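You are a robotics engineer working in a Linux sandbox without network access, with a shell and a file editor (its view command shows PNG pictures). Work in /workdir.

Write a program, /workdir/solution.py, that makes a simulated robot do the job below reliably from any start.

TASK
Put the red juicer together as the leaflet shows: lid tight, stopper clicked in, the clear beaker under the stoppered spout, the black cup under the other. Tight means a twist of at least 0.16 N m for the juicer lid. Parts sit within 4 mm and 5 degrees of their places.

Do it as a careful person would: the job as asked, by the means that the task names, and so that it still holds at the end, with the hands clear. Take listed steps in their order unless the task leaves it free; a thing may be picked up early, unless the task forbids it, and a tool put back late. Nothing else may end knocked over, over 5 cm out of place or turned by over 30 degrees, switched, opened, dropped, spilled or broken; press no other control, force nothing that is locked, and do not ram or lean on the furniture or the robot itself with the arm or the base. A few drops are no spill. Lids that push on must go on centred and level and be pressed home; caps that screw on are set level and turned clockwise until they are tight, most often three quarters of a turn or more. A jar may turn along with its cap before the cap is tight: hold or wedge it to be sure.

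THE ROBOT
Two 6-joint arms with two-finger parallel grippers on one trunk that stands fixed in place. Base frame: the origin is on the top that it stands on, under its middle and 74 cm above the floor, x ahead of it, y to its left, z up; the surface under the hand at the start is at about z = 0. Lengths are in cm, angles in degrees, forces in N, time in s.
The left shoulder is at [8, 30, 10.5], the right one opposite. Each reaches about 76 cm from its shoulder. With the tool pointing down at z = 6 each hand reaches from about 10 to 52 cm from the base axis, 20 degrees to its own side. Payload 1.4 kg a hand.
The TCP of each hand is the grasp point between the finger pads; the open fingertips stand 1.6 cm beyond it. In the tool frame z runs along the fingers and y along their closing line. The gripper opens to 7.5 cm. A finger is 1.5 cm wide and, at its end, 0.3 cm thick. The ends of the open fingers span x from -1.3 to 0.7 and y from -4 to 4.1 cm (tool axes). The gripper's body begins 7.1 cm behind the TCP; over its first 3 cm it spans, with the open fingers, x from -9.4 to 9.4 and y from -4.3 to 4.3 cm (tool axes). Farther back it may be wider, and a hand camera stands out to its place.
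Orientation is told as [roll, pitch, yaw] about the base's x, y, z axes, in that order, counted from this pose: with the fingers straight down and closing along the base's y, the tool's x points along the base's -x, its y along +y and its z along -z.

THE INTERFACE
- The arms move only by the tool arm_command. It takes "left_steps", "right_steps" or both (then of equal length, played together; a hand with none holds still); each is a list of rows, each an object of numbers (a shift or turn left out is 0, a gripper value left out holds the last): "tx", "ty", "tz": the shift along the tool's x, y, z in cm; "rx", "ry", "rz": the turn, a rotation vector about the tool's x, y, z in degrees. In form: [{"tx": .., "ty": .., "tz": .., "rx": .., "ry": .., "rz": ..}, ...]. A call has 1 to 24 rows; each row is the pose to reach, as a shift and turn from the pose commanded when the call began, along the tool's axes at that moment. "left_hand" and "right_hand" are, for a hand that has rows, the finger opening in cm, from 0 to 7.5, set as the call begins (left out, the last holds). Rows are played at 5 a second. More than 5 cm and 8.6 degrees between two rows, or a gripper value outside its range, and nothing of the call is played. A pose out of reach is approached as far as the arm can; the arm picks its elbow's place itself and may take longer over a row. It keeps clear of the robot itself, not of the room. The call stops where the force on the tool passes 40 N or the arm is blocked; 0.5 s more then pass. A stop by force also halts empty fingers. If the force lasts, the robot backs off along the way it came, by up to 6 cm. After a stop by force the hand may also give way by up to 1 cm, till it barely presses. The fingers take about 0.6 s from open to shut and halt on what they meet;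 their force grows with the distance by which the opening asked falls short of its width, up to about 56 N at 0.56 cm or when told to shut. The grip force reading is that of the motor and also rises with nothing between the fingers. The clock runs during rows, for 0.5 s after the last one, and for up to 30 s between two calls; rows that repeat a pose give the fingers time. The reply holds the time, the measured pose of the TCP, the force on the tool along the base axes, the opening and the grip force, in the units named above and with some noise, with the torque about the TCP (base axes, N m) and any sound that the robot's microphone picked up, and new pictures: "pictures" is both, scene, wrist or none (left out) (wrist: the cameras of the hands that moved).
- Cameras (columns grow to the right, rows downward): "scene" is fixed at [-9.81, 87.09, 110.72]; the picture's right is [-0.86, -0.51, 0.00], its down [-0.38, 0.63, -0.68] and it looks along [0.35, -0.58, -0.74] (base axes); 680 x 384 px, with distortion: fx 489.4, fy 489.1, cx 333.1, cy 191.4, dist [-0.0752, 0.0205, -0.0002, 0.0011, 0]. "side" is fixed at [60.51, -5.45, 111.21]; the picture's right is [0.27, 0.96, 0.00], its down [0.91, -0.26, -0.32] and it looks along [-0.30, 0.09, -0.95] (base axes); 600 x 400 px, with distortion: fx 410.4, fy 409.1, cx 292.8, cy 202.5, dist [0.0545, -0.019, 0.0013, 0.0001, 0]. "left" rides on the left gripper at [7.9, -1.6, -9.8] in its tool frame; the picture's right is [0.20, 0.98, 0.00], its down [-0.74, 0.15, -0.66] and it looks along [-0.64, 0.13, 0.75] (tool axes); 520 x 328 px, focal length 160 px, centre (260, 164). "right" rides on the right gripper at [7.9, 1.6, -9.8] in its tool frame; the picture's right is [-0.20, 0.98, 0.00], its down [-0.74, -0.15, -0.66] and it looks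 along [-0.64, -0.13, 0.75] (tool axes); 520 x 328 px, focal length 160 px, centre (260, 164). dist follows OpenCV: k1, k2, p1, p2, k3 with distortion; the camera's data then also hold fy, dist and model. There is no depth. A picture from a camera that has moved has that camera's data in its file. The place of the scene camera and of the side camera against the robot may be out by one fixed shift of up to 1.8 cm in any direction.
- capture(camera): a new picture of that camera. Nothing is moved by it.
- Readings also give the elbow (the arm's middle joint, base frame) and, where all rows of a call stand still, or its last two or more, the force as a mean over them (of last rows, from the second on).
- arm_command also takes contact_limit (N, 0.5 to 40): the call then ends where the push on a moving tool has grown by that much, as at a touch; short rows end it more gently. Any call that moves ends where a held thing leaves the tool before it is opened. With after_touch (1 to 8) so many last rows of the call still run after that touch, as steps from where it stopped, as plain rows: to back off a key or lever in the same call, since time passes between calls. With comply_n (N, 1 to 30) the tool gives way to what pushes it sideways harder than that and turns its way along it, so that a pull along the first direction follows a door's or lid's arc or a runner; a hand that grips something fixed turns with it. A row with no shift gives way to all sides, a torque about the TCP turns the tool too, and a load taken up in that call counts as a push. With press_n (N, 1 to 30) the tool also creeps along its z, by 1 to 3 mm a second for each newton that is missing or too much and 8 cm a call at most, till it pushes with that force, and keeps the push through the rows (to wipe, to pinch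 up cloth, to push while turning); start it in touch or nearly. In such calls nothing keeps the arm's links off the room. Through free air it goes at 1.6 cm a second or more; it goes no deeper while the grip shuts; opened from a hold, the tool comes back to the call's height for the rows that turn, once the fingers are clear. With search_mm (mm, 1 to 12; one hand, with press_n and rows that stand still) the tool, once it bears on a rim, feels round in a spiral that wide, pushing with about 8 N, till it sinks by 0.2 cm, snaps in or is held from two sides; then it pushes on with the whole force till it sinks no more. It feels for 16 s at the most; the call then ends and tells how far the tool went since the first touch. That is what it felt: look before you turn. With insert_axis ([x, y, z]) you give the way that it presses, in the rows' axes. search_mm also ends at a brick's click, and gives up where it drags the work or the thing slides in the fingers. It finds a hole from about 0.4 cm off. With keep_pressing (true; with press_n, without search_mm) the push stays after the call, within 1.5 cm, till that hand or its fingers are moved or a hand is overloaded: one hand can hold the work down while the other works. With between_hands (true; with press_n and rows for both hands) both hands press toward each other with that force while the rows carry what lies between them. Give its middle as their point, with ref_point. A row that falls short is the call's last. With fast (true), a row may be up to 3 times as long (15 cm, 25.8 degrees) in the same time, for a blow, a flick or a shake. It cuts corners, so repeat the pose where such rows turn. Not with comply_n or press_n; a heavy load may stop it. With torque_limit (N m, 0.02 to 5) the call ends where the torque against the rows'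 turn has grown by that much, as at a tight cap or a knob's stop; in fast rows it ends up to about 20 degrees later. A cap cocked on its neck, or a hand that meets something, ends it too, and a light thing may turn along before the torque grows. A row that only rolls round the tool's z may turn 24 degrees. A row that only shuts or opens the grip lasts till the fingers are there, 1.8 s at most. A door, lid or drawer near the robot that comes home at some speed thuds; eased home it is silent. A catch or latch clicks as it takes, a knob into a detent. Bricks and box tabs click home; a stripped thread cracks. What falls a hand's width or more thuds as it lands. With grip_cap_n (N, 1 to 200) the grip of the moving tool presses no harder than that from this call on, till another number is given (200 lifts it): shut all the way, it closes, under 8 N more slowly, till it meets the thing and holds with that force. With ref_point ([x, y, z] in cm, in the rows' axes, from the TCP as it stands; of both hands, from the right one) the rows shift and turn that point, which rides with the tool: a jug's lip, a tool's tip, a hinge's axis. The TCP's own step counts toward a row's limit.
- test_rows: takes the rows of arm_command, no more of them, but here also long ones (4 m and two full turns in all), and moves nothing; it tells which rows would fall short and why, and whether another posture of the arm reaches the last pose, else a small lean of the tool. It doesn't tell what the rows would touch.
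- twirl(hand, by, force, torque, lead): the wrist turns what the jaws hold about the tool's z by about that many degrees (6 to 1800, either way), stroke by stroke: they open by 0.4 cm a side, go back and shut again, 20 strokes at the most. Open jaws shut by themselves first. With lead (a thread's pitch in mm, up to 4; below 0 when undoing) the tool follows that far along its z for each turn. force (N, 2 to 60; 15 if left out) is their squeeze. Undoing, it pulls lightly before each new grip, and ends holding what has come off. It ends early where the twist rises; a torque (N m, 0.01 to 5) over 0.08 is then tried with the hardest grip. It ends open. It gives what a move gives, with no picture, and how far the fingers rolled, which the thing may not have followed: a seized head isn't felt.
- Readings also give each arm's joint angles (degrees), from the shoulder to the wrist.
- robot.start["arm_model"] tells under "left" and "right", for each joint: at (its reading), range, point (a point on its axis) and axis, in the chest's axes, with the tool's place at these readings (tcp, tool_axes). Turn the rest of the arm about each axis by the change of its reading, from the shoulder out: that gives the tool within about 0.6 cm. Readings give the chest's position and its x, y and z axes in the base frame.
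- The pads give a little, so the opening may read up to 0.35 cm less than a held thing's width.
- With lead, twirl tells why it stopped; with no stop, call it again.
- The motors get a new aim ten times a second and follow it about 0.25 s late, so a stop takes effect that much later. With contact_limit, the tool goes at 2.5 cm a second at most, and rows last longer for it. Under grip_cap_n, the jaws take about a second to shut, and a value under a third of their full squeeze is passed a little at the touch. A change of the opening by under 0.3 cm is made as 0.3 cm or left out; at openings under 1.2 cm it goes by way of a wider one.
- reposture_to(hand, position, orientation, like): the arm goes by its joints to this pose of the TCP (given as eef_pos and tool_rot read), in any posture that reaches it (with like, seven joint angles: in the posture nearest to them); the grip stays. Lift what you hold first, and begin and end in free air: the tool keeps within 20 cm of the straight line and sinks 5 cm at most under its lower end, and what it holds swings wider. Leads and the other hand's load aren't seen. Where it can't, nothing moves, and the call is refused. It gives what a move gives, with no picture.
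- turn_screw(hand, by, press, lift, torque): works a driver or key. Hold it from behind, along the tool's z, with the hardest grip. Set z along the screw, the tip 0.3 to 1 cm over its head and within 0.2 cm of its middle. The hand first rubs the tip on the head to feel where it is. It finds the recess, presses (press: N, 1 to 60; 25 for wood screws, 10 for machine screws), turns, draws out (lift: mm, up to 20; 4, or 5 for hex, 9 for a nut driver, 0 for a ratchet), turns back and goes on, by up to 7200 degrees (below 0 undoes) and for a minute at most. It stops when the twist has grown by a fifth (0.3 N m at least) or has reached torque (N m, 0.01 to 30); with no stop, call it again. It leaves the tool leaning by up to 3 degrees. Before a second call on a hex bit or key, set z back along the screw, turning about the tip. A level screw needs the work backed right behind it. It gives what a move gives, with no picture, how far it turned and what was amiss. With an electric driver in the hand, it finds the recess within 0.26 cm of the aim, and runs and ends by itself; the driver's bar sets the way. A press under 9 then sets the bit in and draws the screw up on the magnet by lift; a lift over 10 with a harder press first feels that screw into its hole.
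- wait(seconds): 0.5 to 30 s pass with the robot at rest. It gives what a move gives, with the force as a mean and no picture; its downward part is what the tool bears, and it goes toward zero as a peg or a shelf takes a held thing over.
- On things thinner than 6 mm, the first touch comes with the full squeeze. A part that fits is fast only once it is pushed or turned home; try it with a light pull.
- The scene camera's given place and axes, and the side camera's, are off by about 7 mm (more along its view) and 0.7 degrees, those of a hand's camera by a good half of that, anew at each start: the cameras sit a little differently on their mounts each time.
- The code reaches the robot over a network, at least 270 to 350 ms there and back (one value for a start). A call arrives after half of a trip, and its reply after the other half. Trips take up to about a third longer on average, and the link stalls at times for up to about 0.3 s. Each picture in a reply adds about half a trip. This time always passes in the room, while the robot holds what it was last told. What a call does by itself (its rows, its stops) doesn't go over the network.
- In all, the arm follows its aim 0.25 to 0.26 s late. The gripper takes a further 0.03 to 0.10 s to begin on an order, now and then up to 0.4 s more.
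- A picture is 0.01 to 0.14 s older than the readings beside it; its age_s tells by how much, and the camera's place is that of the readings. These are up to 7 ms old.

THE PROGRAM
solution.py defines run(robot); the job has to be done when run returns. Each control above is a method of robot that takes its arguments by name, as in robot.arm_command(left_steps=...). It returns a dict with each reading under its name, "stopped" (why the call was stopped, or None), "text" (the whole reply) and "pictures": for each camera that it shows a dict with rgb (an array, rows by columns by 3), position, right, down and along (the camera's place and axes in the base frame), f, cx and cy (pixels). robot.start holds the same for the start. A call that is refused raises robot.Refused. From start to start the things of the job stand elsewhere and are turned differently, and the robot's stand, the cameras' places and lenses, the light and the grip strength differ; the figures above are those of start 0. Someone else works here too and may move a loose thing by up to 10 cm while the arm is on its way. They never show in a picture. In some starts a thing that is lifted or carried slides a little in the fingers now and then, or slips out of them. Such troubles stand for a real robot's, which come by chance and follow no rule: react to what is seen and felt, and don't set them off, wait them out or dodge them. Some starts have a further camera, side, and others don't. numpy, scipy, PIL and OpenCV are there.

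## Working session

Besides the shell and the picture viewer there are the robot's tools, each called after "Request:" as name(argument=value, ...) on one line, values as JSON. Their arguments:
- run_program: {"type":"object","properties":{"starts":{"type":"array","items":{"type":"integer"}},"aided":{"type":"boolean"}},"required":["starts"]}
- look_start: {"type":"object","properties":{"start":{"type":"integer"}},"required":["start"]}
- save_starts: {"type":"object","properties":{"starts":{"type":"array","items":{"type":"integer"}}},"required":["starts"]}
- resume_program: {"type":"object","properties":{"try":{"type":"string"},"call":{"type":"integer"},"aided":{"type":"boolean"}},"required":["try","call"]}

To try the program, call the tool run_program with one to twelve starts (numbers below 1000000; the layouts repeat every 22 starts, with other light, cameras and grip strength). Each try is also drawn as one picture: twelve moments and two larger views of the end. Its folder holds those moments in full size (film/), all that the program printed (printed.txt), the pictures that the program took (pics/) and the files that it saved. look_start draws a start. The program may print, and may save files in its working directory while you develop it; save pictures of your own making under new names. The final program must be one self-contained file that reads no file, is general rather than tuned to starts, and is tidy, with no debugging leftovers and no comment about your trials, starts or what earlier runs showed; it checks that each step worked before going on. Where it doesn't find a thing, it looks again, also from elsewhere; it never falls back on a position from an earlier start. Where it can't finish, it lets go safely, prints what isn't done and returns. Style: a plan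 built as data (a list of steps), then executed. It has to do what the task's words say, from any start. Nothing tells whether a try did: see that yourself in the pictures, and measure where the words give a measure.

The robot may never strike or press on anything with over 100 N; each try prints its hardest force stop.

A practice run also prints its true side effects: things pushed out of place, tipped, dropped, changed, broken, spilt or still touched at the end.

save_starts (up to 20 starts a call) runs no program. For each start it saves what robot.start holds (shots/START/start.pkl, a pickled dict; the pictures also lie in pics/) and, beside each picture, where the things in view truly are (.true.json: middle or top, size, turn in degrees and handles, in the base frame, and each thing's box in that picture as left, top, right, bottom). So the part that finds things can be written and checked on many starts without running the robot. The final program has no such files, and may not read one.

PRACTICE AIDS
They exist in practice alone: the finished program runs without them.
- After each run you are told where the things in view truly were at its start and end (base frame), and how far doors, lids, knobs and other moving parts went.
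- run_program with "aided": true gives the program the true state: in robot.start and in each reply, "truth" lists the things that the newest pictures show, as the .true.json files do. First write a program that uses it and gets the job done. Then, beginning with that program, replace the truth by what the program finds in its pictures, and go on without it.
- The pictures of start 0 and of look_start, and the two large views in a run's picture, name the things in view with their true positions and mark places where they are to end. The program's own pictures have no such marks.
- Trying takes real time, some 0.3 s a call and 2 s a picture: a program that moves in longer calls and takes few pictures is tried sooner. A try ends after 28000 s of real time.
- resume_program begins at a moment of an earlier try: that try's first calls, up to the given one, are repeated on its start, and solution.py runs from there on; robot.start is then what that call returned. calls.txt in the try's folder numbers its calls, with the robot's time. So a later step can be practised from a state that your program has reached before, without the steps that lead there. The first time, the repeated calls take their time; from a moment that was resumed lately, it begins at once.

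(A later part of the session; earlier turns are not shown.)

View /workdir/view/a.png

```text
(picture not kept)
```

```bash
cd /workdir && cat src/vision.py
```

```text
import cv2
from functools import cached_property
from belief import *
# --- cut ---

# ----------------------------------------------------------------------------------------
# Pictures, and fitting the parts' outlines to the edges in them.
# ----------------------------------------------------------------------------------------

EDGE_BIAS = 0.22                    # pixels by which an edge shows up on its dark side
DIRECTIONS = 16
MODEL_ERROR = np.diag(spreads(0.03, 0.15) ** 2)


def camera_pose(data):
    left, _, right = np.linalg.svd(np.transpose([data["right"], data["down"], data["along"]]))
    return pose(data["position"], left @ right)


class Picture:
    """An undistorted picture, scaled so that the table is white, and the frame it was taken from."""

    def __init__(self, data, camera):
        self.camera, self.eye = camera, camera.pose
        self.focal, self.centre = data["f"], np.array([data["cx"], data["cy"]]) - 0.5
        image = data["rgb"].astype(np.float32)
        if "dist" in data:
            lens, ideal = (np.array([[self.focal, 0, self.centre[0]], [0, fy, self.centre[1]], [0, 0, 1]])
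                           for fy in (data["fy"], self.focal))
            maps = cv2.initUndistortRectifyMap(lens, np.array(data["dist"]), None, ideal, image.shape[1::-1], cv2.CV_32F)
            image = cv2.remap(image, *maps, cv2.INTER_CUBIC, borderMode=cv2.BORDER_REPLICATE)
        grey = image[np.ptp(image, axis=2) < 0.3 * image.max(2)]
        white = np.median(grey[grey.sum(1) >= np.percentile(grey.sum(1), 60)], axis=0)
        self.image = cv2.GaussianBlur(image / white, (0, 0), 0.7)
        self.size = np.array(image.shape[1::-1])
        self.hidden = np.pad(np.zeros(self.size[::-1] - 6, np.uint8), 3, constant_values=1)

    def refresh(self):
        """Take over what has been learnt about the camera's pose."""
        self.eye = self.camera.pose

    def slack(self):
        """By how many cm a place on the table may be off in this picture."""
        distance = self.eye[2, 3] / max(-self.eye[2, 2], 0.6)
        moves = adjoint(pose(-distance * UP))[:2]
        return np.sqrt(np.trace(moves @ self.camera.doubt() @ moves.T))

    def project(self, points, frames=np.eye(4)):
        """Pixels and depths of points in the room, or in one or more frames."""
        local = apply(inverse(self.eye) @ frames, points)
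        return local[..., :2] / np.maximum(local[..., 2:], 0.5) * self.focal + self.centre, local[..., 2]

    def rays(self, pixels):
        return unit(np.c_[(pixels - self.centre) / self.focal, np.ones(len(pixels))]) @ self.eye[:3, :3].T

    def indices(self, pixels):
        """The rows and columns of the nearest pixels."""
        columns, rows = (np.clip(pixels[..., k] + 0.5, 0, self.size[k] - 1).astype(int) for k in (0, 1))
        return rows, columns

    def covers(self, pixels):
        return self.hidden[self.indices(pixels)] == 0

    def shows(self, points):
        pixels, depths = self.project(points)
        return (depths > 2) & self.covers(pixels)

    def hide_hull(self, corners, border=9):
        outline = cv2.convexHull(self.project(corners)[0].round().astype(np.int32))
        cv2.fillConvexPoly(self.hidden, outline, 1)
        cv2.polylines(self.hidden, [outline], True, 1, border)

    def hide_spheres(self, spheres):
        corners = unit(np.array([(x, y, z) for x in (-1, 0, 1) for y in (-1, 0, 1) for z in (-1, 0, 1)]))
        for sphere in spheres[self.project(spheres[:, :3])[1] > spheres[:, 3] + 2]:
            self.hide_hull(sphere[:3] + sphere[3] * corners)

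    def without(self, scene):
        """The same picture with the parts of a scene hidden."""
        self.refresh()
        rest = copy.copy(self)
        rest.hidden, rest.edge_distances = self.hidden.copy(), self.edge_distances
        for name, frame in scene.items():
            if self.project(PARTS[name].skin, frame)[1].min() > 2:
                for solid in PARTS[name].solids:
                    rest.hide_hull(apply(frame, solid.corners), 3)
        return rest

    def gradient(self):
        """How fast the blue rises to the right and downward; every paint is darker in it than the table."""
        return [cv2.Sobel(self.image[..., 2], cv2.CV_32F, *order) / 8 for order in ((1, 0), (0, 1))]

    @cached_property
    def edge_distances(self):
        """Quarter pixels to the nearest strong and faint edge, for each direction of brightening."""
        across, down = self.gradient()
        slope, angle = np.hypot(across, down), np.arctan2(down, across)
        kinds = slope > 0.035, (slope > 0.013) & (cv2.dilate(slope, np.ones((3, 3))) < 0.08)
        ways = [np.cos(angle - np.float32(2 * np.pi * k / DIRECTIONS)) > 0.9 for k in range(DIRECTIONS)]
        return np.array([[cv2.convertScaleAbs(cv2.distanceTransform(np.uint8(~(kind & way)), cv2.DIST_L2, 3).clip(0, 63), alpha=4)
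                          for way in ways] for kind in kinds])

    def off_edge(self, pixels, normals, faint):
        """How many pixels each expected edge lies from the nearest one of its kind and direction."""
        ways = np.round(np.arctan2(normals[..., 1], normals[..., 0]) * (DIRECTIONS / (2 * np.pi))).astype(int)
        return self.edge_distances[(np.int_(faint), ways, *self.indices(pixels))] * np.float32(0.25)

    def nearest_edges(self, pixels, normals, contrasts, reach):
        """How far along its normal each expected edge lies, and how clearly it shows (0 to 1)."""
        steps = np.arange(-reach - 1, reach + 1.01, 0.5)
        spots = (pixels[:, None] + steps[:, None] * normals[:, None]).astype(np.float32)
        colours = cv2.remap(self.image, spots[..., 0], spots[..., 1], cv2.INTER_CUBIC, borderMode=cv2.BORDER_REPLICATE)
        levels = np.einsum("nsc,nc->ns", colours, contrasts / (contrasts ** 2).sum(1, keepdims=True))
        rise = (levels[:, 2:] - levels[:, :-2]) / 0.15
        before, at, after, steps = rise[:, :-2], rise[:, 1:-1], rise[:, 2:], steps[2:-2]
        merit = np.where((at > before) & (at >= after), np.clip(at, 0, 1) * np.exp(-1.4 * (steps / reach) ** 2), 0)
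        best = np.arange(len(pixels)), merit.argmax(1)
        between = 0.25 * (before - after)[best] / np.minimum((before - 2 * at + after)[best], -1e-9)
        found = merit[best] > 0.05
        return np.where(found, steps[best[1]] + between + EDGE_BIAS, 0), found * np.clip(at[best], 0, 1) ** 2


def shade(scene, eye, rays):
    """The colours that the parts of a scene (poses by name) give along rays, before white."""
    reaches, paints = [np.full((len(rays), 1), 1e6)], [(1, 1, 1, 1)]
    for name, frame in scene.items():
        part, start, local = PARTS[name], apply(inverse(frame), eye), rays @ frame[:3, :3]
        near = np.linalg.norm(np.cross(local, part.middle - start), axis=1) < part.span + 0.1
        for solid in part.solids if near.any() else ():
            hits = np.sort(solid.hits(start, local[near]), axis=1)[:, :1 if solid.paint.opacity == 1 else 4]
            reaches.append(np.full((len(rays), hits.shape[1]), np.inf))
            reaches[-1][near] = hits
            paints += [(*solid.paint.colour, solid.paint.opacity)] * hits.shape[1]
    layers = np.array(paints)[np.argsort(np.hstack(reaches), axis=1)[:, :12]]
    light = np.cumprod(np.c_[np.ones(len(rays)), 1 - layers[:, :-1, 3]], axis=1)
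    return ((light * layers[..., 3])[..., None] * layers[..., :3]).sum(1)


class Outline:
    """Points on the edges that something should show, in its own frame.

    The tangents run so that the brighter side is on their right in the picture.
    """

    def __init__(self, points, tangents, contrasts):
        self.points, self.tangents, self.contrasts = points, tangents, contrasts
        self.weights = np.minimum(np.linalg.norm(contrasts, axis=1) / 0.4, 1)

    @classmethod
    def of_part(cls, picture, scene, name, pixels_apart=4, round_only=False):
        frame, eye = scene[name], picture.eye[:3, 3]
        start = apply(inverse(frame), eye)
        pixel = np.linalg.norm(start - PARTS[name].middle) / picture.focal
        solids = [solid for solid in PARTS[name].solids if solid.rough < 1.3 * pixel and (solid.round or not round_only)]
        points, tangents = map(np.vstack, zip(*(solid.outline(start, min(pixels_apart * pixel, 0.6)) for solid in solids)))
        shown = picture.shows(apply(frame, points))
        points, tangents = points[shown], tangents[shown]
        pixels, normals = cls(points, tangents, tangents).seen(picture, frame)
        left, right = np.split(shade(scene, eye, picture.rays(np.vstack([pixels - 0.03 * normals,
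                                                                         pixels + 0.03 * normals]))), 2)
        signs = np.where((right - left).sum(1, keepdims=True) < 0, -1, 1)
        clear = np.linalg.norm(right - left, axis=1) > 0.05
        return cls(points[clear], (signs * tangents)[clear], (signs * (right - left))[clear])

    def seen(self, picture, frame):
        """The points' pixels, and the normals there."""
        pixels = picture.project(apply(frame, self.points))[0]
        ahead = picture.project(apply(frame, self.points + 0.01 * self.tangents))[0]
        return pixels, unit(ahead - pixels)[:, ::-1] * (-1, 1)

    def motion(self, picture, frame):
        """How each pixel moves with a twist of the frame: an array of 2 x 6 matrices."""
        relative = inverse(picture.eye) @ frame
        local = apply(relative, self.points)
        slopes = relative[:2, :3] - (local[:, :2] / local[:, 2:])[..., None] * relative[2, :3]
        slopes *= picture.focal / local[:, 2, None, None]
        return np.concatenate([slopes, np.cross(self.points[:, None], slopes)], axis=2)

    def wander(self, picture, frame, prior):
        """By how many pixels the outline may be off."""
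        motion = self.motion(picture, frame)
        return np.sqrt(np.einsum("nij,jk,nik->n", motion, prior, motion).mean())

    def search(self, picture, frame, prior):
        """The twist, within the prior, that lays the strong edges best onto those in the picture."""
        pixels, normals = self.seen(picture, frame)
        faint = self.contrasts[:, 2].max() < 0.3
        chosen = np.flatnonzero(faint | (self.contrasts[:, 2] > 0.3))
        if len(chosen) < 12:
            return np.zeros(6)
        chosen, root = chosen[::len(chosen) // 250 + 1], np.linalg.cholesky(prior)
        motion = (self.motion(picture, frame)[chosen] @ root).reshape(-1, 6).T
        random = np.random.default_rng(0)
        trials = random.normal(size=(2500, 6)) * random.uniform(0.3, 1.5, (2500, 1))
        for softness in (6, 5, 4, 3, 3, 2, 2, 1.5):
            spots = pixels[chosen] + (trials @ motion).reshape(len(trials), -1, 2)
            merit = np.exp(-picture.off_edge(spots, normals[chosen], faint) / softness).mean(1)
            best = trials[np.argsort(0.003 * (trials ** 2).sum(1) - merit)[:30]]
            a, b, c = best[random.integers(0, 30, (3, 600))]
            trials = np.vstack([best, a + (b - c) / 2 + random.normal(size=a.shape) * 0.015 * softness])
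        return root @ best[0]

    def fit(self, picture, frame, prior, twist, reaches=(4, 3, 2, 2)):
        """Refine a twist.  Returns it, its covariance, and the share of the edges that were found."""
        firmness = np.linalg.inv(prior)
        for reach in reaches:
            moved = twisted(frame, twist)
            pixels, normals = self.seen(picture, moved)
            offsets, clarity = picture.nearest_edges(pixels, normals, self.contrasts, reach)
            slopes, step = np.einsum("ni,nij->nj", normals, self.motion(picture, moved)), np.zeros(6)
            for _ in range(5):
                misses = offsets - slopes @ step
                weights = 0.5 * self.weights * clarity / (1 + (4 * misses / reach) ** 2)
                information = slopes.T @ (slopes * weights[:, None]) + firmness
                step = np.linalg.solve(information, slopes.T @ (weights * offsets) - firmness @ twist)
            twist = twist + step
        agreement = np.average(np.sqrt(clarity) * (np.abs(misses) < 0.9), weights=self.weights)
        return twist, np.linalg.inv(information), agreement
```

```bash
cd /workdir; ls; wc -l src/*.py
```

```text
pics
runs
shots
solution.py
src
start0
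tools
view
   153 src/belief.py
   213 src/cell.py
   147 src/finding.py
   214 src/geometry.py
   434 src/handling.py
   176 src/hands.py
   296 src/job.py
   132 src/kinematics.py
   139 src/parts.py
   191 src/planning.py
   218 src/vision.py
  2313 total
```

```bash
cd /workdir; cat src/geometry.py src/parts.py src/kinematics.py
```

```text
import numpy as np
from scipy.spatial import ConvexHull
from scipy.spatial.transform import Rotation
# --- cut ---

# ----------------------------------------------------------------------------------------
# Poses and solids.  Lengths are in cm; a pose is a 4 x 4 matrix.
# ----------------------------------------------------------------------------------------

UP = np.array([0.0, 0.0, 1.0])
TOOL_DOWN = np.diag([-1.0, 1.0, -1.0])


def rotation(vector):
    """The matrix of a rotation vector in radians."""
    return Rotation.from_rotvec(vector).as_matrix()


def euler(order, *degrees):
    """Rotation matrices from turns about the named axes; the angles may be arrays."""
    angles = np.stack(np.broadcast_arrays(*degrees), axis=-1)
    matrices = Rotation.from_euler(order, angles.reshape(-1, len(order)), degrees=True).as_matrix()
    return matrices.reshape(*angles.shape[:-1], 3, 3)


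def turn_of(matrix):
    """The rotation vector, in radians, of a rotation matrix or pose."""
    return Rotation.from_matrix(matrix[..., :3, :3]).as_rotvec()


def pose(position=(0, 0, 0), axes=np.eye(3)):
    """A pose, or an array of them."""
    result = np.zeros((*np.broadcast_shapes(np.shape(position)[:-1], np.shape(axes)[:-2]), 4, 4))
    result[..., :3, :3], result[..., :3, 3], result[..., 3, 3] = axes, position, 1
    return result


def standing(x=0.0, y=0.0, z=0.0, yaw=0.0):
    return pose(np.stack(np.broadcast_arrays(x, y, z), axis=-1), euler("z", yaw))


def inverse(frame):
    return pose(-frame[:3, :3].T @ frame[:3, 3], frame[:3, :3].T)


def apply(frame, points):
    """The points carried by a pose, or by each of an array of poses."""
    origin = frame[:3, 3] if frame.ndim == 2 else frame[..., None, :3, 3]
    return np.asarray(points) @ np.swapaxes(frame[..., :3, :3], -1, -2) + origin


def nudged(frame, twist):
    """The pose shifted by twist[:3] and turned about its origin by twist[3:], in world axes."""
    return pose(frame[:3, 3] + twist[:3], rotation(twist[3:]) @ frame[:3, :3])


def twisted(frame, twist):
    """The pose shifted by twist[:3] and turned about its origin by twist[3:], in its own axes."""
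    return frame @ pose(twist[:3], rotation(twist[3:]))


def adjoint(frame):
    """The matrix that takes a twist from a frame's own axes and origin to its parent's."""
    axes = frame[:3, :3]
    return np.block([[axes, np.cross(frame[:3, 3], axes.T).T], [np.zeros((3, 3)), axes]])


def spreads(shift, turn):
    """Standard deviations of a twist, from cm and degrees."""
    return np.r_[np.broadcast_to(shift, 3), np.radians(np.broadcast_to(turn, 3))]


def twist_between(start, end):
    return np.r_[end[:3, 3] - start[:3, 3], turn_of(end[:3, :3] @ start[:3, :3].T)]


def shifted(frame, shift):
    return pose(frame[..., :3, 3] + shift, frame[..., :3, :3])


def yaw_of(frame):
    return np.degrees(np.arctan2(frame[1, 0] - frame[0, 1], frame[0, 0] + frame[1, 1]))


def tilt_of(frame):
    return np.degrees(np.arccos(np.clip(frame[2, 2], -1, 1)))


def wrapped(degrees, period=360):
    return (degrees + period / 2) % period - period / 2


def unit(vectors):
    return vectors / np.maximum(np.linalg.norm(vectors, axis=-1, keepdims=True), 1e-9)


def along_lines(starts, ends, spacing):
    """Points spread over line segments, and the direction of the segment at each."""
    counts = np.round(np.linalg.norm(ends - starts, axis=1) / spacing + 0.25).astype(int)
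    line = np.repeat(np.arange(len(counts)), counts)
    share = (np.arange(len(line)) - (np.cumsum(counts) - counts)[line] + 0.5) / counts[line]
    spans = (ends - starts)[line]
    return starts[line] + share[:, None] * spans, unit(spans)


def circle(radius, height, spacing):
    count = max(8, int(2 * np.pi * radius / spacing))
    turns = (np.arange(count) + 0.5) * 2 * np.pi / count
    return np.c_[radius * np.cos(turns), radius * np.sin(turns), np.full(count, height)]


def thinned(points, spacing):
    """One of the points for each cell of a grid."""
    return points[np.unique(np.floor(points / spacing), axis=0, return_index=True)[1]]


class Lathe:
    """A surface of revolution about the z axis of a frame, from (radius, height) pairs.

    rough is how far the true edges may lie from its own.
    """

    def __init__(self, paint, *profile, frame=np.eye(4), rough=0.0):
        self.paint, self.frame, self.rough = paint, frame, rough
        self.round = np.array_equal(frame, np.eye(4))
        self.profile = np.array(profile, float)
        self.r0, self.z0 = self.profile[:-1].T
        self.dr, self.dz = np.diff(self.profile, axis=0).T
        self.dz = np.where(np.abs(self.dz) < 1e-3, 1e-3, self.dz)
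        self.slope = self.dr / self.dz
        turns = np.radians(np.arange(0, 360, 15))
        self.corners = apply(frame, [(r * np.cos(a), r * np.sin(a), z) for r, z in profile for a in turns])

    def hits(self, eye, rays):
        """Distances along the rays to each crossing, one column for each possible one."""
        eye, rays = apply(inverse(self.frame), eye), rays @ self.frame[:3, :3]
        radius, growth = self.r0 + self.slope * (eye[2] - self.z0), rays[:, 2:] * self.slope
        a = (rays[:, :2] ** 2).sum(1, keepdims=True) - growth ** 2
        b = (rays[:, :2] @ eye[:2])[:, None] - radius * growth
        with np.errstate(invalid="ignore", divide="ignore"):
            root = np.sqrt(b * b - a * (eye[:2] @ eye[:2] - radius ** 2))
            reach = np.stack([(-b - root) / a, (-b + root) / a], axis=1)
            share = (eye[2] + reach * rays[:, 2, None, None] - self.z0) / self.dz
            reach = np.where((share >= 0) & (share <= 1) & (reach > 0), reach, np.inf)
        return reach.reshape(len(rays), 2 * len(self.dz))

    def outline(self, eye, spacing):
        """Points and tangents of the rims, and of the flanks as seen from the eye."""
        eye = apply(inverse(self.frame), eye)
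        points, tangents = [], []
        for radius, height in np.unique(self.profile[self.profile[:, 0] > 0], axis=0):
            points.append(circle(radius, height, spacing))
            tangents.append(points[-1][:, [1, 0, 2]] * (-1 / radius, 1 / radius, 0))
        cosine = (self.r0 + self.slope * (eye[2] - self.z0)) / max(np.hypot(*eye[:2]), 1e-6)
        seen = np.abs(cosine) < 1
        for side in (-1, 1):
            turns = np.arctan2(eye[1], eye[0]) + side * np.arccos(cosine[seen])
            ends = [np.c_[r * np.cos(turns), r * np.sin(turns), z]
                    for r, z in (self.profile[:-1][seen].T, self.profile[1:][seen].T)]
            flank = along_lines(*ends, spacing)
            points.append(flank[0])
            tangents.append(flank[1])
        return apply(self.frame, np.vstack(points)), np.vstack(tangents) @ self.frame[:3, :3].T

    def surface(self, spacing):
        section = np.vstack([self.profile, along_lines(self.profile[:-1], self.profile[1:], spacing)[0]])
        return apply(self.frame, np.vstack([circle(radius, height, spacing) for radius, height in section]))


class Hull:
    """The convex hull of some points."""

    def __init__(self, paint, corners):
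        self.paint, self.corners, self.rough = paint, np.array(corners, float), 0.0
        self.round = np.abs(self.corners[:, :2].mean(0)).max() < 0.01
        hull = ConvexHull(self.corners)
        self.facets, self.planes = hull.equations, np.unique(hull.equations.round(7), axis=0)
        self.triangles = self.corners[hull.simplices]
        self.edges = np.array([(facet, other, *np.delete(hull.simplices[facet], k))
                               for facet, others in enumerate(hull.neighbors)
                               for k, other in enumerate(others) if facet < other])

    def hits(self, eye, rays):
        rate = rays @ self.planes[:, :3].T
        reach = -(self.planes[:, :3] @ eye + self.planes[:, 3]) / np.where(rate == 0, 1e-12, rate)
        enter = np.where(rate < 0, reach, -np.inf).max(1)
        leave = np.where(rate >= 0, reach, np.inf).min(1)
        return np.where((enter < leave) & (enter > 0), enter, np.inf)[:, None]

    def outline(self, eye, spacing):
        facing = self.facets[:, :3] @ eye + self.facets[:, 3] > 0
        edges = self.edges[facing[self.edges[:, 0]] != facing[self.edges[:, 1]]]
        return along_lines(self.corners[edges[:, 2]], self.corners[edges[:, 3]], spacing)

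    def surface(self, spacing):
        points = [self.corners]
        for a, b, c in self.triangles:
            count = int(max(np.linalg.norm(b - a), np.linalg.norm(c - a)) / spacing) + 2
            shares = np.linspace(0, 1, count)[:, None]
            points.append(along_lines(a + shares * (b - a), a + shares * (c - a), spacing)[0])
        return np.vstack(points)


def box(paint, xs, ys, zs, yaw=0):
    corners = np.array([(x, y, z) for x in xs for y in ys for z in zs], float)
    return Hull(paint, corners @ euler("z", yaw).T)


def rounded_prism(paint, power, *profile):
    """A solid whose sections are superellipses, from (half width, height) pairs."""
    turns = np.radians(np.arange(0, 360, 10))
    ring = np.c_[np.cos(turns), np.sin(turns)]
    ring /= ((np.abs(ring) ** power).sum(1) ** (1 / power))[:, None]
    return Hull(paint, [(*(half * point), z) for half, z in profile for point in ring])
from dataclasses import dataclass
from scipy.spatial import cKDTree
from geometry import *
# --- cut ---

# ----------------------------------------------------------------------------------------
# The juicer's parts.  Each has its origin on its axis, at its foot.  On the base and the
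# drum the post and its fork lie along +y, the juice spout along -x, the pulp spout along +x.
# ----------------------------------------------------------------------------------------


@dataclass(frozen=True)
class Paint:
    """Red, green and blue as shares of the table's brightness, and how widely they vary."""
    colour: tuple
    shading: float          # in the logarithm of the brightness
    tinge: float            # in each colour's share of the brightness
    opacity: float = 1.0


BLACK, BROWN = Paint((0.25, 0.25, 0.25), 0.7, 0.1), Paint((0.31, 0.26, 0.23), 0.6, 0.1)
RED, ORANGE = Paint((0.55, 0.19, 0.19), 0.45, 0.42), Paint((0.62, 0.44, 0.24), 0.4, 0.22)
GREEN, STEEL = Paint((0.45, 0.7, 0.31), 0.45, 0.15), Paint((0.62, 0.64, 0.66), 0.6, 0.06)
MESH, TABLE = Paint((0.5, 0.46, 0.43), 0.35, 0.12), Paint((0.9, 0.9, 0.9), 0.25, 0.06)
SMOKE, HAZE = (Paint((0.69, 0.66, 0.635), 0.17, 0.028, opacity) for opacity in (0.14, 0.45))
FROST = Paint((0.8, 0.82, 0.81), 0.12, 0.022, 0.36)


@dataclass
class Grip:
    """A pinch across a knob (radius 0) or across the wall of a rim."""
    radius: float
    height: float
    width: float
    opening: float
    depth: float            # from the fingertips back to the pinched point
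    force: float = 200.0

    @property
    def point(self):
        """The pinched point, in the tool's axes."""
        return np.array([0.2, 0, FINGERTIP - self.depth])

    def poses(self, headings, tilt):
        """Tool poses in the part's frame; a rim is pinched on either side of the heading."""
        axes = euler("y", -tilt) @ TOOL_DOWN
        sides = (-self.radius, self.radius) if self.radius else (0.0,)
        return np.concatenate([standing(yaw=headings) @ pose((0, side, self.height), axes)
                               @ pose(-self.point) for side in sides])


class Part:
    """A shape to recognise and keep clear of; its look repeats every `period` degrees (0: round)."""

    def __init__(self, solids, grip=None, period=0):
        self.solids, self.grip, self.period = solids, grip, period
        points = thinned(np.vstack([solid.surface(0.15) for solid in solids]), 0.2)
        self.tree = cKDTree(points, leafsize=48, compact_nodes=False, balanced_tree=False)
        self.skin = thinned(points, 1.4)
        self.height, self.radius = points[:, 2].max(), np.hypot(*points[:, :2].T).max()
        self.middle = UP * self.height / 2
        self.span = np.linalg.norm(points - self.middle, axis=1).max()


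def ring(paint, inner, outer, bottom, top):
    return Lathe(paint, (inner, bottom), (outer, bottom), (outer, top), (inner, top), (inner, bottom))


def slab(paint, yaw, thickness, *section):
    """A plate that stands along a radius, from (radius, height) pairs."""
    corners = [(radius, side * thickness / 2, height) for radius, height in section for side in (-1, 1)]
    return Hull(paint, corners @ euler("z", yaw).T)


FINGERTIP = 1.6
SOCKET = (-9.22, 0.0, 3.54)
PARTS = {
    "base": Part([
        rounded_prism(RED, 2.53, (5.95, 0), (6.15, 3), (6.15, 7), (5.89, 11.17)),
        rounded_prism(BLACK, 2.53, (5.89, 11.17), (5.85, 12.26), (5.65, 12.46), (2, 12.73)),
        Hull(BLACK, [(side * x, y, z) for side in (-1, 1) for x, y, z in
                     [(x, y, z) for x, y in ((1.19, 7.11), (1.42, 7.34), (1.42, 9.04), (1.19, 9.27))
                      for z in (0, 17.5)] + [(1.02, 7.51, 17.96), (1.02, 8.87, 17.96)]]),
        box(BLACK, (-1.12, 1.12), (5.5, 7.3), (0, 11.9)),
        box(BLACK, (-1.1, 1.1), (-6.39, -6), (2.54, 6.5)),
        Lathe(STEEL, (1.28, 12.86), (0.5, 12.96)),
        Lathe(STEEL, (0.5, 13), (0.5, 14.8), (0, 15.3), rough=1)], period=360),
    "drum": Part([
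        ring(BLACK, 6.39, 6.54, 0, 0.74),
        Lathe(SMOKE, (6.39, 0.7), (6.39, 7.45)),
        Lathe(SMOKE, (6.15, 0.3), (6.15, 7.45), rough=1),
        Lathe(BLACK, (0, 6.2), (1.08, 6.2), (1.08, 10.78), (0, 10.78),
              frame=pose((0, 0, 1.16), euler("y", -90))),
        Lathe(BLACK, (1.04, 2), (1.04, SOCKET[2]), (0, SOCKET[2]), frame=standing(SOCKET[0])),
        box(BLACK, (6.2, 10.36), (-1.61, 1.61), (0.19, 2.17)),
        box(BLACK, (1.59, 2.0), (6.1, 8.58), (0.31, 4.4)),
        box(BLACK, (-2.0, -1.59), (6.1, 8.58), (0.31, 4.4))],
        Grip(6.28, 6.5, 0.25, 2.4, 1.4), period=360),
    "wiper": Part([
        ring(BLACK, 5.53, 5.96, 0, 0.42), ring(BLACK, 3.07, 3.7, 0, 0.5), ring(BLACK, 4.24, 4.59, 3.8, 4.95),
        *(box(BLACK, (3.1, 5.6), (-0.3, 0.3), (0, 0.42), yaw) for yaw in range(45, 360, 90)),
        *(slab(BLACK, yaw, 0.57, (3.51, 0.5), (3.84, 0.5), (4.29, 3.9), (4.62, 3.9)) for yaw in range(45, 360, 90)),
        *(slab(GREEN, yaw, 0.3, (4.17, 0.4), (5.94, 0.4), (5.94, 3.5), (4.5, 4.2)) for yaw in (45, 225))],
        Grip(4.42, 4.55, 0.35, 2.0, 0.7), period=180),
    "strainer": Part([
        Lathe(ORANGE, (3.75, 4.54), (4.06, 4.54), (4.1, 6.28), (3.85, 6.28), (3.75, 4.54)),
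        Lathe(ORANGE, (2.67, 0), (2.95, 0), (3.05, 0.77), (2.82, 0.77), (2.67, 0)),
        Lathe(MESH, (2.75, 0.7), (3.85, 4.55), rough=1)],
        Grip(3.96, 5.85, 0.25, 2.0, 0.7)),
    "auger": Part([
        Lathe(BROWN, (0, 0), (2.34, 0), (2.36, 0.45)),
        Lathe(BROWN, (2.36, 0.45), (3.13, 5.06), (1.09, 6), rough=0.2),
        Lathe(BROWN, (1.09, 6), (1.06, 7.28), (0, 7.28))],
        Grip(0, 6.85, 2.15, 4.5, 0.8, 25)),
    "lid": Part([
        ring(BLACK, 6.8, 6.93, 0, 1.21),
        Lathe(HAZE, (6.7, 0), (6.7, 1.25), (2.49, 2), rough=1),
        Lathe(HAZE, (2.49, 2), (2.49, 7.41)),
        Lathe(SMOKE, (2.25, 2), (2.25, 7.41), rough=1),
        Lathe(SMOKE, (2.49, 5.05), (2.85, 5.05), (2.85, 5.4), (2.49, 5.4), rough=1)],
        Grip(0, 5.4, 5.7, 7.5, 1.3)),
    "hopper": Part([
        Lathe(RED, (2.7, 0), (2.87, 0), (2.87, 2.05), (5.38, 3.93), (5.5, 5.1), (5.3, 5.1), (5.2, 4.0),
              (2.6, 2.1), (2.7, 0))],
        Grip(5.37, 4.75, 0.2, 1.8, 0.7)),
    "pusher": Part([
        Lathe(BLACK, (0, 0), (1.9, 0), (2.09, 5.01), (2.43, 5.01), (2.43, 5.48), (1.32, 5.48), (1.26, 8.84),
              (0, 8.84))],
        Grip(0, 7.6, 2.55, 5.0, 1.3)),
    "stopper": Part([
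        Lathe(GREEN, (0, 0), (0.65, 0), (0.65, 1.19), (1.15, 1.19), (1.15, 2.42), (0, 2.42))],
        Grip(0, 1.95, 2.3, 4.5, 0.7)),
    "beaker": Part([
        Lathe(FROST, (0, 0), (3.03, 0), (3.52, 10.5))],
        Grip(3.38, 9.7, 0.2, 2.0, 1.2, 30)),
    "cup": Part([
        Lathe(BLACK, (0, 0), (2.95, 0), (3.49, 10.47), (3.3, 10.47))],
        Grip(3.38, 9.7, 0.2, 2.0, 1.2, 30)),
}
from parts import *
# --- cut ---

# ----------------------------------------------------------------------------------------
# The arms' build.  Joint angles are in degrees, six to an arm, from the shoulder out.
# ----------------------------------------------------------------------------------------

SIDES = {"left": 1, "right": -1}
JOINTS = [0, 1, 3, 4, 5, 6]         # the readings list a seventh joint, which is locked

# A finger in tool axes, with y counted outward from its pad: two convex pieces, and the
# edges of it that the hand's camera sees.
KNEE = [(0.68, 0, -1.2), (0.68, 0.68, -1.2), (-3.0, 0.1, -1.2), (-3.0, 0.4, -1.2)]
FINGER = ([(0.68, 0, 1.62), (0.68, 0.22, 1.62), (-0.4, 0, 1.62), (-0.4, 0.22, 1.62), *KNEE],
          [*KNEE, (0.7, 2.35, -5.15), (0.7, 0.5, -6.8), (0.7, 2.45, -6.8), (-8.6, 0.35, -6.6), (-8.6, 2.45, -6.8)])
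FINGER_EDGES = np.array([[(0.66, 0.66, -1.0), (0.66, 0.24, 1.3)], [(0.7, 2.1, -4.75), (0.7, 0.8, -1.6)],
                         [(-1.6, -0.02, 0.3), (-5.0, 0.2, -3.4)], [(0.46, 0.17, 1.64), (0.46, 0.09, 1.64)]])
HAND_CAMERA = np.array([7.85, -1.62, -9.85])


def beads(start, end, radius):
    """Spheres (x, y, z, radius) that stand in for a rod."""
    count = int(np.linalg.norm(np.subtract(end, start)) / radius) + 2
    return np.c_[np.linspace(start, end, count), np.full(count, radius)]


def carried(frames, spheres):
    points = apply(frames, spheres[:, :3])
    return np.concatenate([points, np.broadcast_to(spheres[:, 3:], (*points.shape[:-1], 1))], axis=-1)


FINGER_SPHERES = np.vstack([
    beads((0.54, 0.12, 1.47), (-0.3, 0.12, 1.47), 0.14), beads((0.46, 0.15, 1.1), (0.35, 0.33, -1.2), 0.25),
    beads((-0.5, 0.14, 1.15), (-2.7, 0.25, -1.3), 0.22), beads((-0.3, 0.22, 0.2), (-1.2, 0.3, -1.3), 0.3),
    beads((0.28, 0.38, -1.5), (0.25, 1.88, -5.1), 0.43), beads((0.25, 0.55, -2.2), (0.25, 0.9, -6.2), 0.45),
    beads((-2.8, 0.5, -1.9), (-8.0, 0.9, -6.2), 0.55), beads((-1.1, 0.6, -2.2), (-1.8, 1.3, -5.0), 0.7),
    beads((-0.4, 1.5, -5.9), (-7.8, 1.5, -6.4), 1.1)])
PALM_SPHERES = np.vstack(
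    [beads((x, -3.2, -8.2), (x, 3.2, -8.2), 1.8) for x in (-1.1, -4.4, -7.6)]
    + [beads((-4.4, 0, -11), (-4.4, 0, -17), 3.5)])
MAST_SPHERES = np.vstack([beads((0, 0, 0), (0, 0, 1), 5.8), beads((0, 0, 6), (-11, 0, 37), 3.5),
                          beads((-11, 0, 37), (-10, 0, 62), 5)])


class Chain:
    """An arm's kinematics: a turntable, three parallel hinges, a sideways hinge and a roll."""

    def __init__(self, side, start):
        model = start["arm_model"][side]
        chest = pose(start["chest position"], np.transpose(start["chest axes"]))
        self.mirror = np.array([SIDES[side], 1, 1, 1, SIDES[side], SIDES[side]])
        angles = np.radians(self.joints(model["at"]))
        points = apply(chest, model["point"])[JOINTS]
        roll_axis = chest[:3, :3] @ model["axis"][-1]
        wrist = points[5] + roll_axis * ((points[4] - points[5]) @ roll_axis)
        self.limits = np.sort(self.joints(np.transpose(model["range"])).T)
        self.foot = points[0] * (1, 1, 0)
        self.wrist = np.array(model["tool_axes"]) @ (chest[:3, :3].T @ (wrist - chest[:3, 3]) - model["tcp"])
        # In the arm's upright plane a point is the complex number reach + i * height.
        knots = (np.vstack([points[1:4], wrist]) - self.foot) @ (np.cos(angles[0]), -np.sin(angles[0]), 1j)
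        self.shoulder, self.links = knots[0], np.diff(knots) * np.exp(1j * np.cumsum(angles[1:4]))
        camera = HAND_CAMERA * (1, SIDES[side], 1)
        self.palm = np.vstack([PALM_SPHERES, beads((-1, 0, -12), camera, 1.0), np.r_[camera, 2.1]])
        self.column = np.vstack([beads(self.foot + 3 * UP, self.foot + 10 * UP, 5.0),
                                 beads(self.foot - (0, 8, 2.5), self.foot + (0, 8, -2.5), 4.5)])

    def joints(self, reading):
        """Joint angles as read, with those of the right arm counted like those of the left."""
        middle = np.array([0, 0, 0, 0, 90, 0])
        return middle + self.mirror * (np.asarray(reading)[..., JOINTS] - middle)

    def forward(self, joints):
        """The tool's pose, and the places of shoulder, elbow, forearm's end and wrist."""
        joints = np.asarray(joints, float)
        pitches = np.cumsum(joints[..., 1:4], axis=-1)
        plane = self.shoulder + np.cumsum(self.links * np.exp(-1j * np.radians(pitches)), axis=-1)
        plane = np.insert(plane, 0, self.shoulder, axis=-1)
        heading = euler("z", -joints[..., 0])
        knots = self.foot + plane.real[..., None] * heading[..., None, :, 0] + plane.imag[..., None] * UP
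        axes = heading @ euler("YXZ", pitches[..., 2] - 180, joints[..., 4] - 90, joints[..., 5]) @ TOOL_DOWN
        return pose(knots[..., 3, :] - axes @ self.wrist, axes), knots

    def solve(self, tools):
        """The joints for tool poses; out of reach, the elbow comes out straight."""
        wrist = tools[..., :3, 3] + tools[..., :3, :3] @ self.wrist - self.foot
        heading = np.degrees(np.arctan2(wrist[..., 1], wrist[..., 0]))
        turn = euler("z", -heading) @ tools[..., :3, :3] @ TOOL_DOWN
        pitch = np.pi + np.arctan2(turn[..., 0, 2], turn[..., 2, 2])
        lean = np.pi / 2 - np.arcsin(np.clip(turn[..., 1, 2], -1, 1))
        roll = np.arctan2(turn[..., 1, 0], turn[..., 1, 1])
        span = (np.hypot(wrist[..., 0], wrist[..., 1]) + 1j * wrist[..., 2]
                - self.shoulder - self.links[2] * np.exp(-1j * pitch))
        upper, fore = np.abs(self.links[:2])
        bend = np.arccos(np.clip((np.abs(span) ** 2 - upper ** 2 - fore ** 2) / (2 * upper * fore), -1, 1))
        elbow = bend + np.angle(self.links[1] / self.links[0])
        shoulder = np.angle((self.links[0] + self.links[1] * np.exp(-1j * elbow)) / span)
        angles = np.degrees([shoulder, elbow, pitch - shoulder - elbow, lean, roll])
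        return np.stack([-heading, *angles], axis=-1)

    def leeway(self, joints):
        """Degrees left to the nearest joint limit or awkward posture."""
        room = np.minimum(joints - self.limits[:, 0], self.limits[:, 1] - joints)
        wrist = self.forward(joints)[1][..., 3, :2] - self.foot[:2]
        awkward = [(joints[..., 2] - 25) / 2, room[..., 4] - 10, 3 * (np.linalg.norm(wrist, axis=-1) - 7)]
        return np.minimum(room.min(-1), np.min(awkward, axis=0))

    def axes(self, joints):
        """A point on each joint's axis, and the axis."""
        tool, knots = self.forward(joints)
        hinge = euler("z", -joints[0])[:, 1]
        sideways = euler("ZY", -joints[0], joints[1:4].sum() - 180)[:, 0]
        return np.vstack([self.foot, knots, knots[3]]), np.array([-UP, hinge, hinge, hinge, sideways, -tool[:3, 2]])

    def wrist_loads(self, joints):
        """The torque, in N m, that the hand's weight puts on each of the wrist's joints."""
        points, axes = self.axes(joints)
        hand, motor = apply(self.forward(joints)[0], (-3.5, 0, -8)), points[4] + 4 * axes[4]
        torques = np.cross(hand - points, -0.059 * UP) + np.cross(motor - points, -0.039 * UP)
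        return (torques * axes).sum(1) * (0, 0, 0, 1, 1, 1)

    def hand_spheres(self, tools, opening):
        finger = FINGER_SPHERES + (0, opening / 2, 0, 0)
        return carried(tools, np.vstack([finger, finger * (1, -1, 1, 1), self.palm]))

    def link_spheres(self, joints):
        knots = self.forward(joints)[1]
        motor = knots[..., 3, :] + 4 * euler("ZY", -joints[..., 0], joints[..., 1:4].sum(-1) - 180)[..., 0]
        points = np.concatenate([np.linspace(knots[..., 0, :], knots[..., 1, :], 6, axis=-2)[..., 1:, :],
                                 np.linspace(knots[..., 1, :], knots[..., 2, :], 7, axis=-2),
                                 motor[..., None, :]], axis=-2)
        radii = np.broadcast_to([4.5] * 4 + [6, 6.5, 6.5] + [4.8] * 5 + [4.2], points.shape[:-1])
        return np.concatenate([points, radii[..., None]], axis=-1)
```

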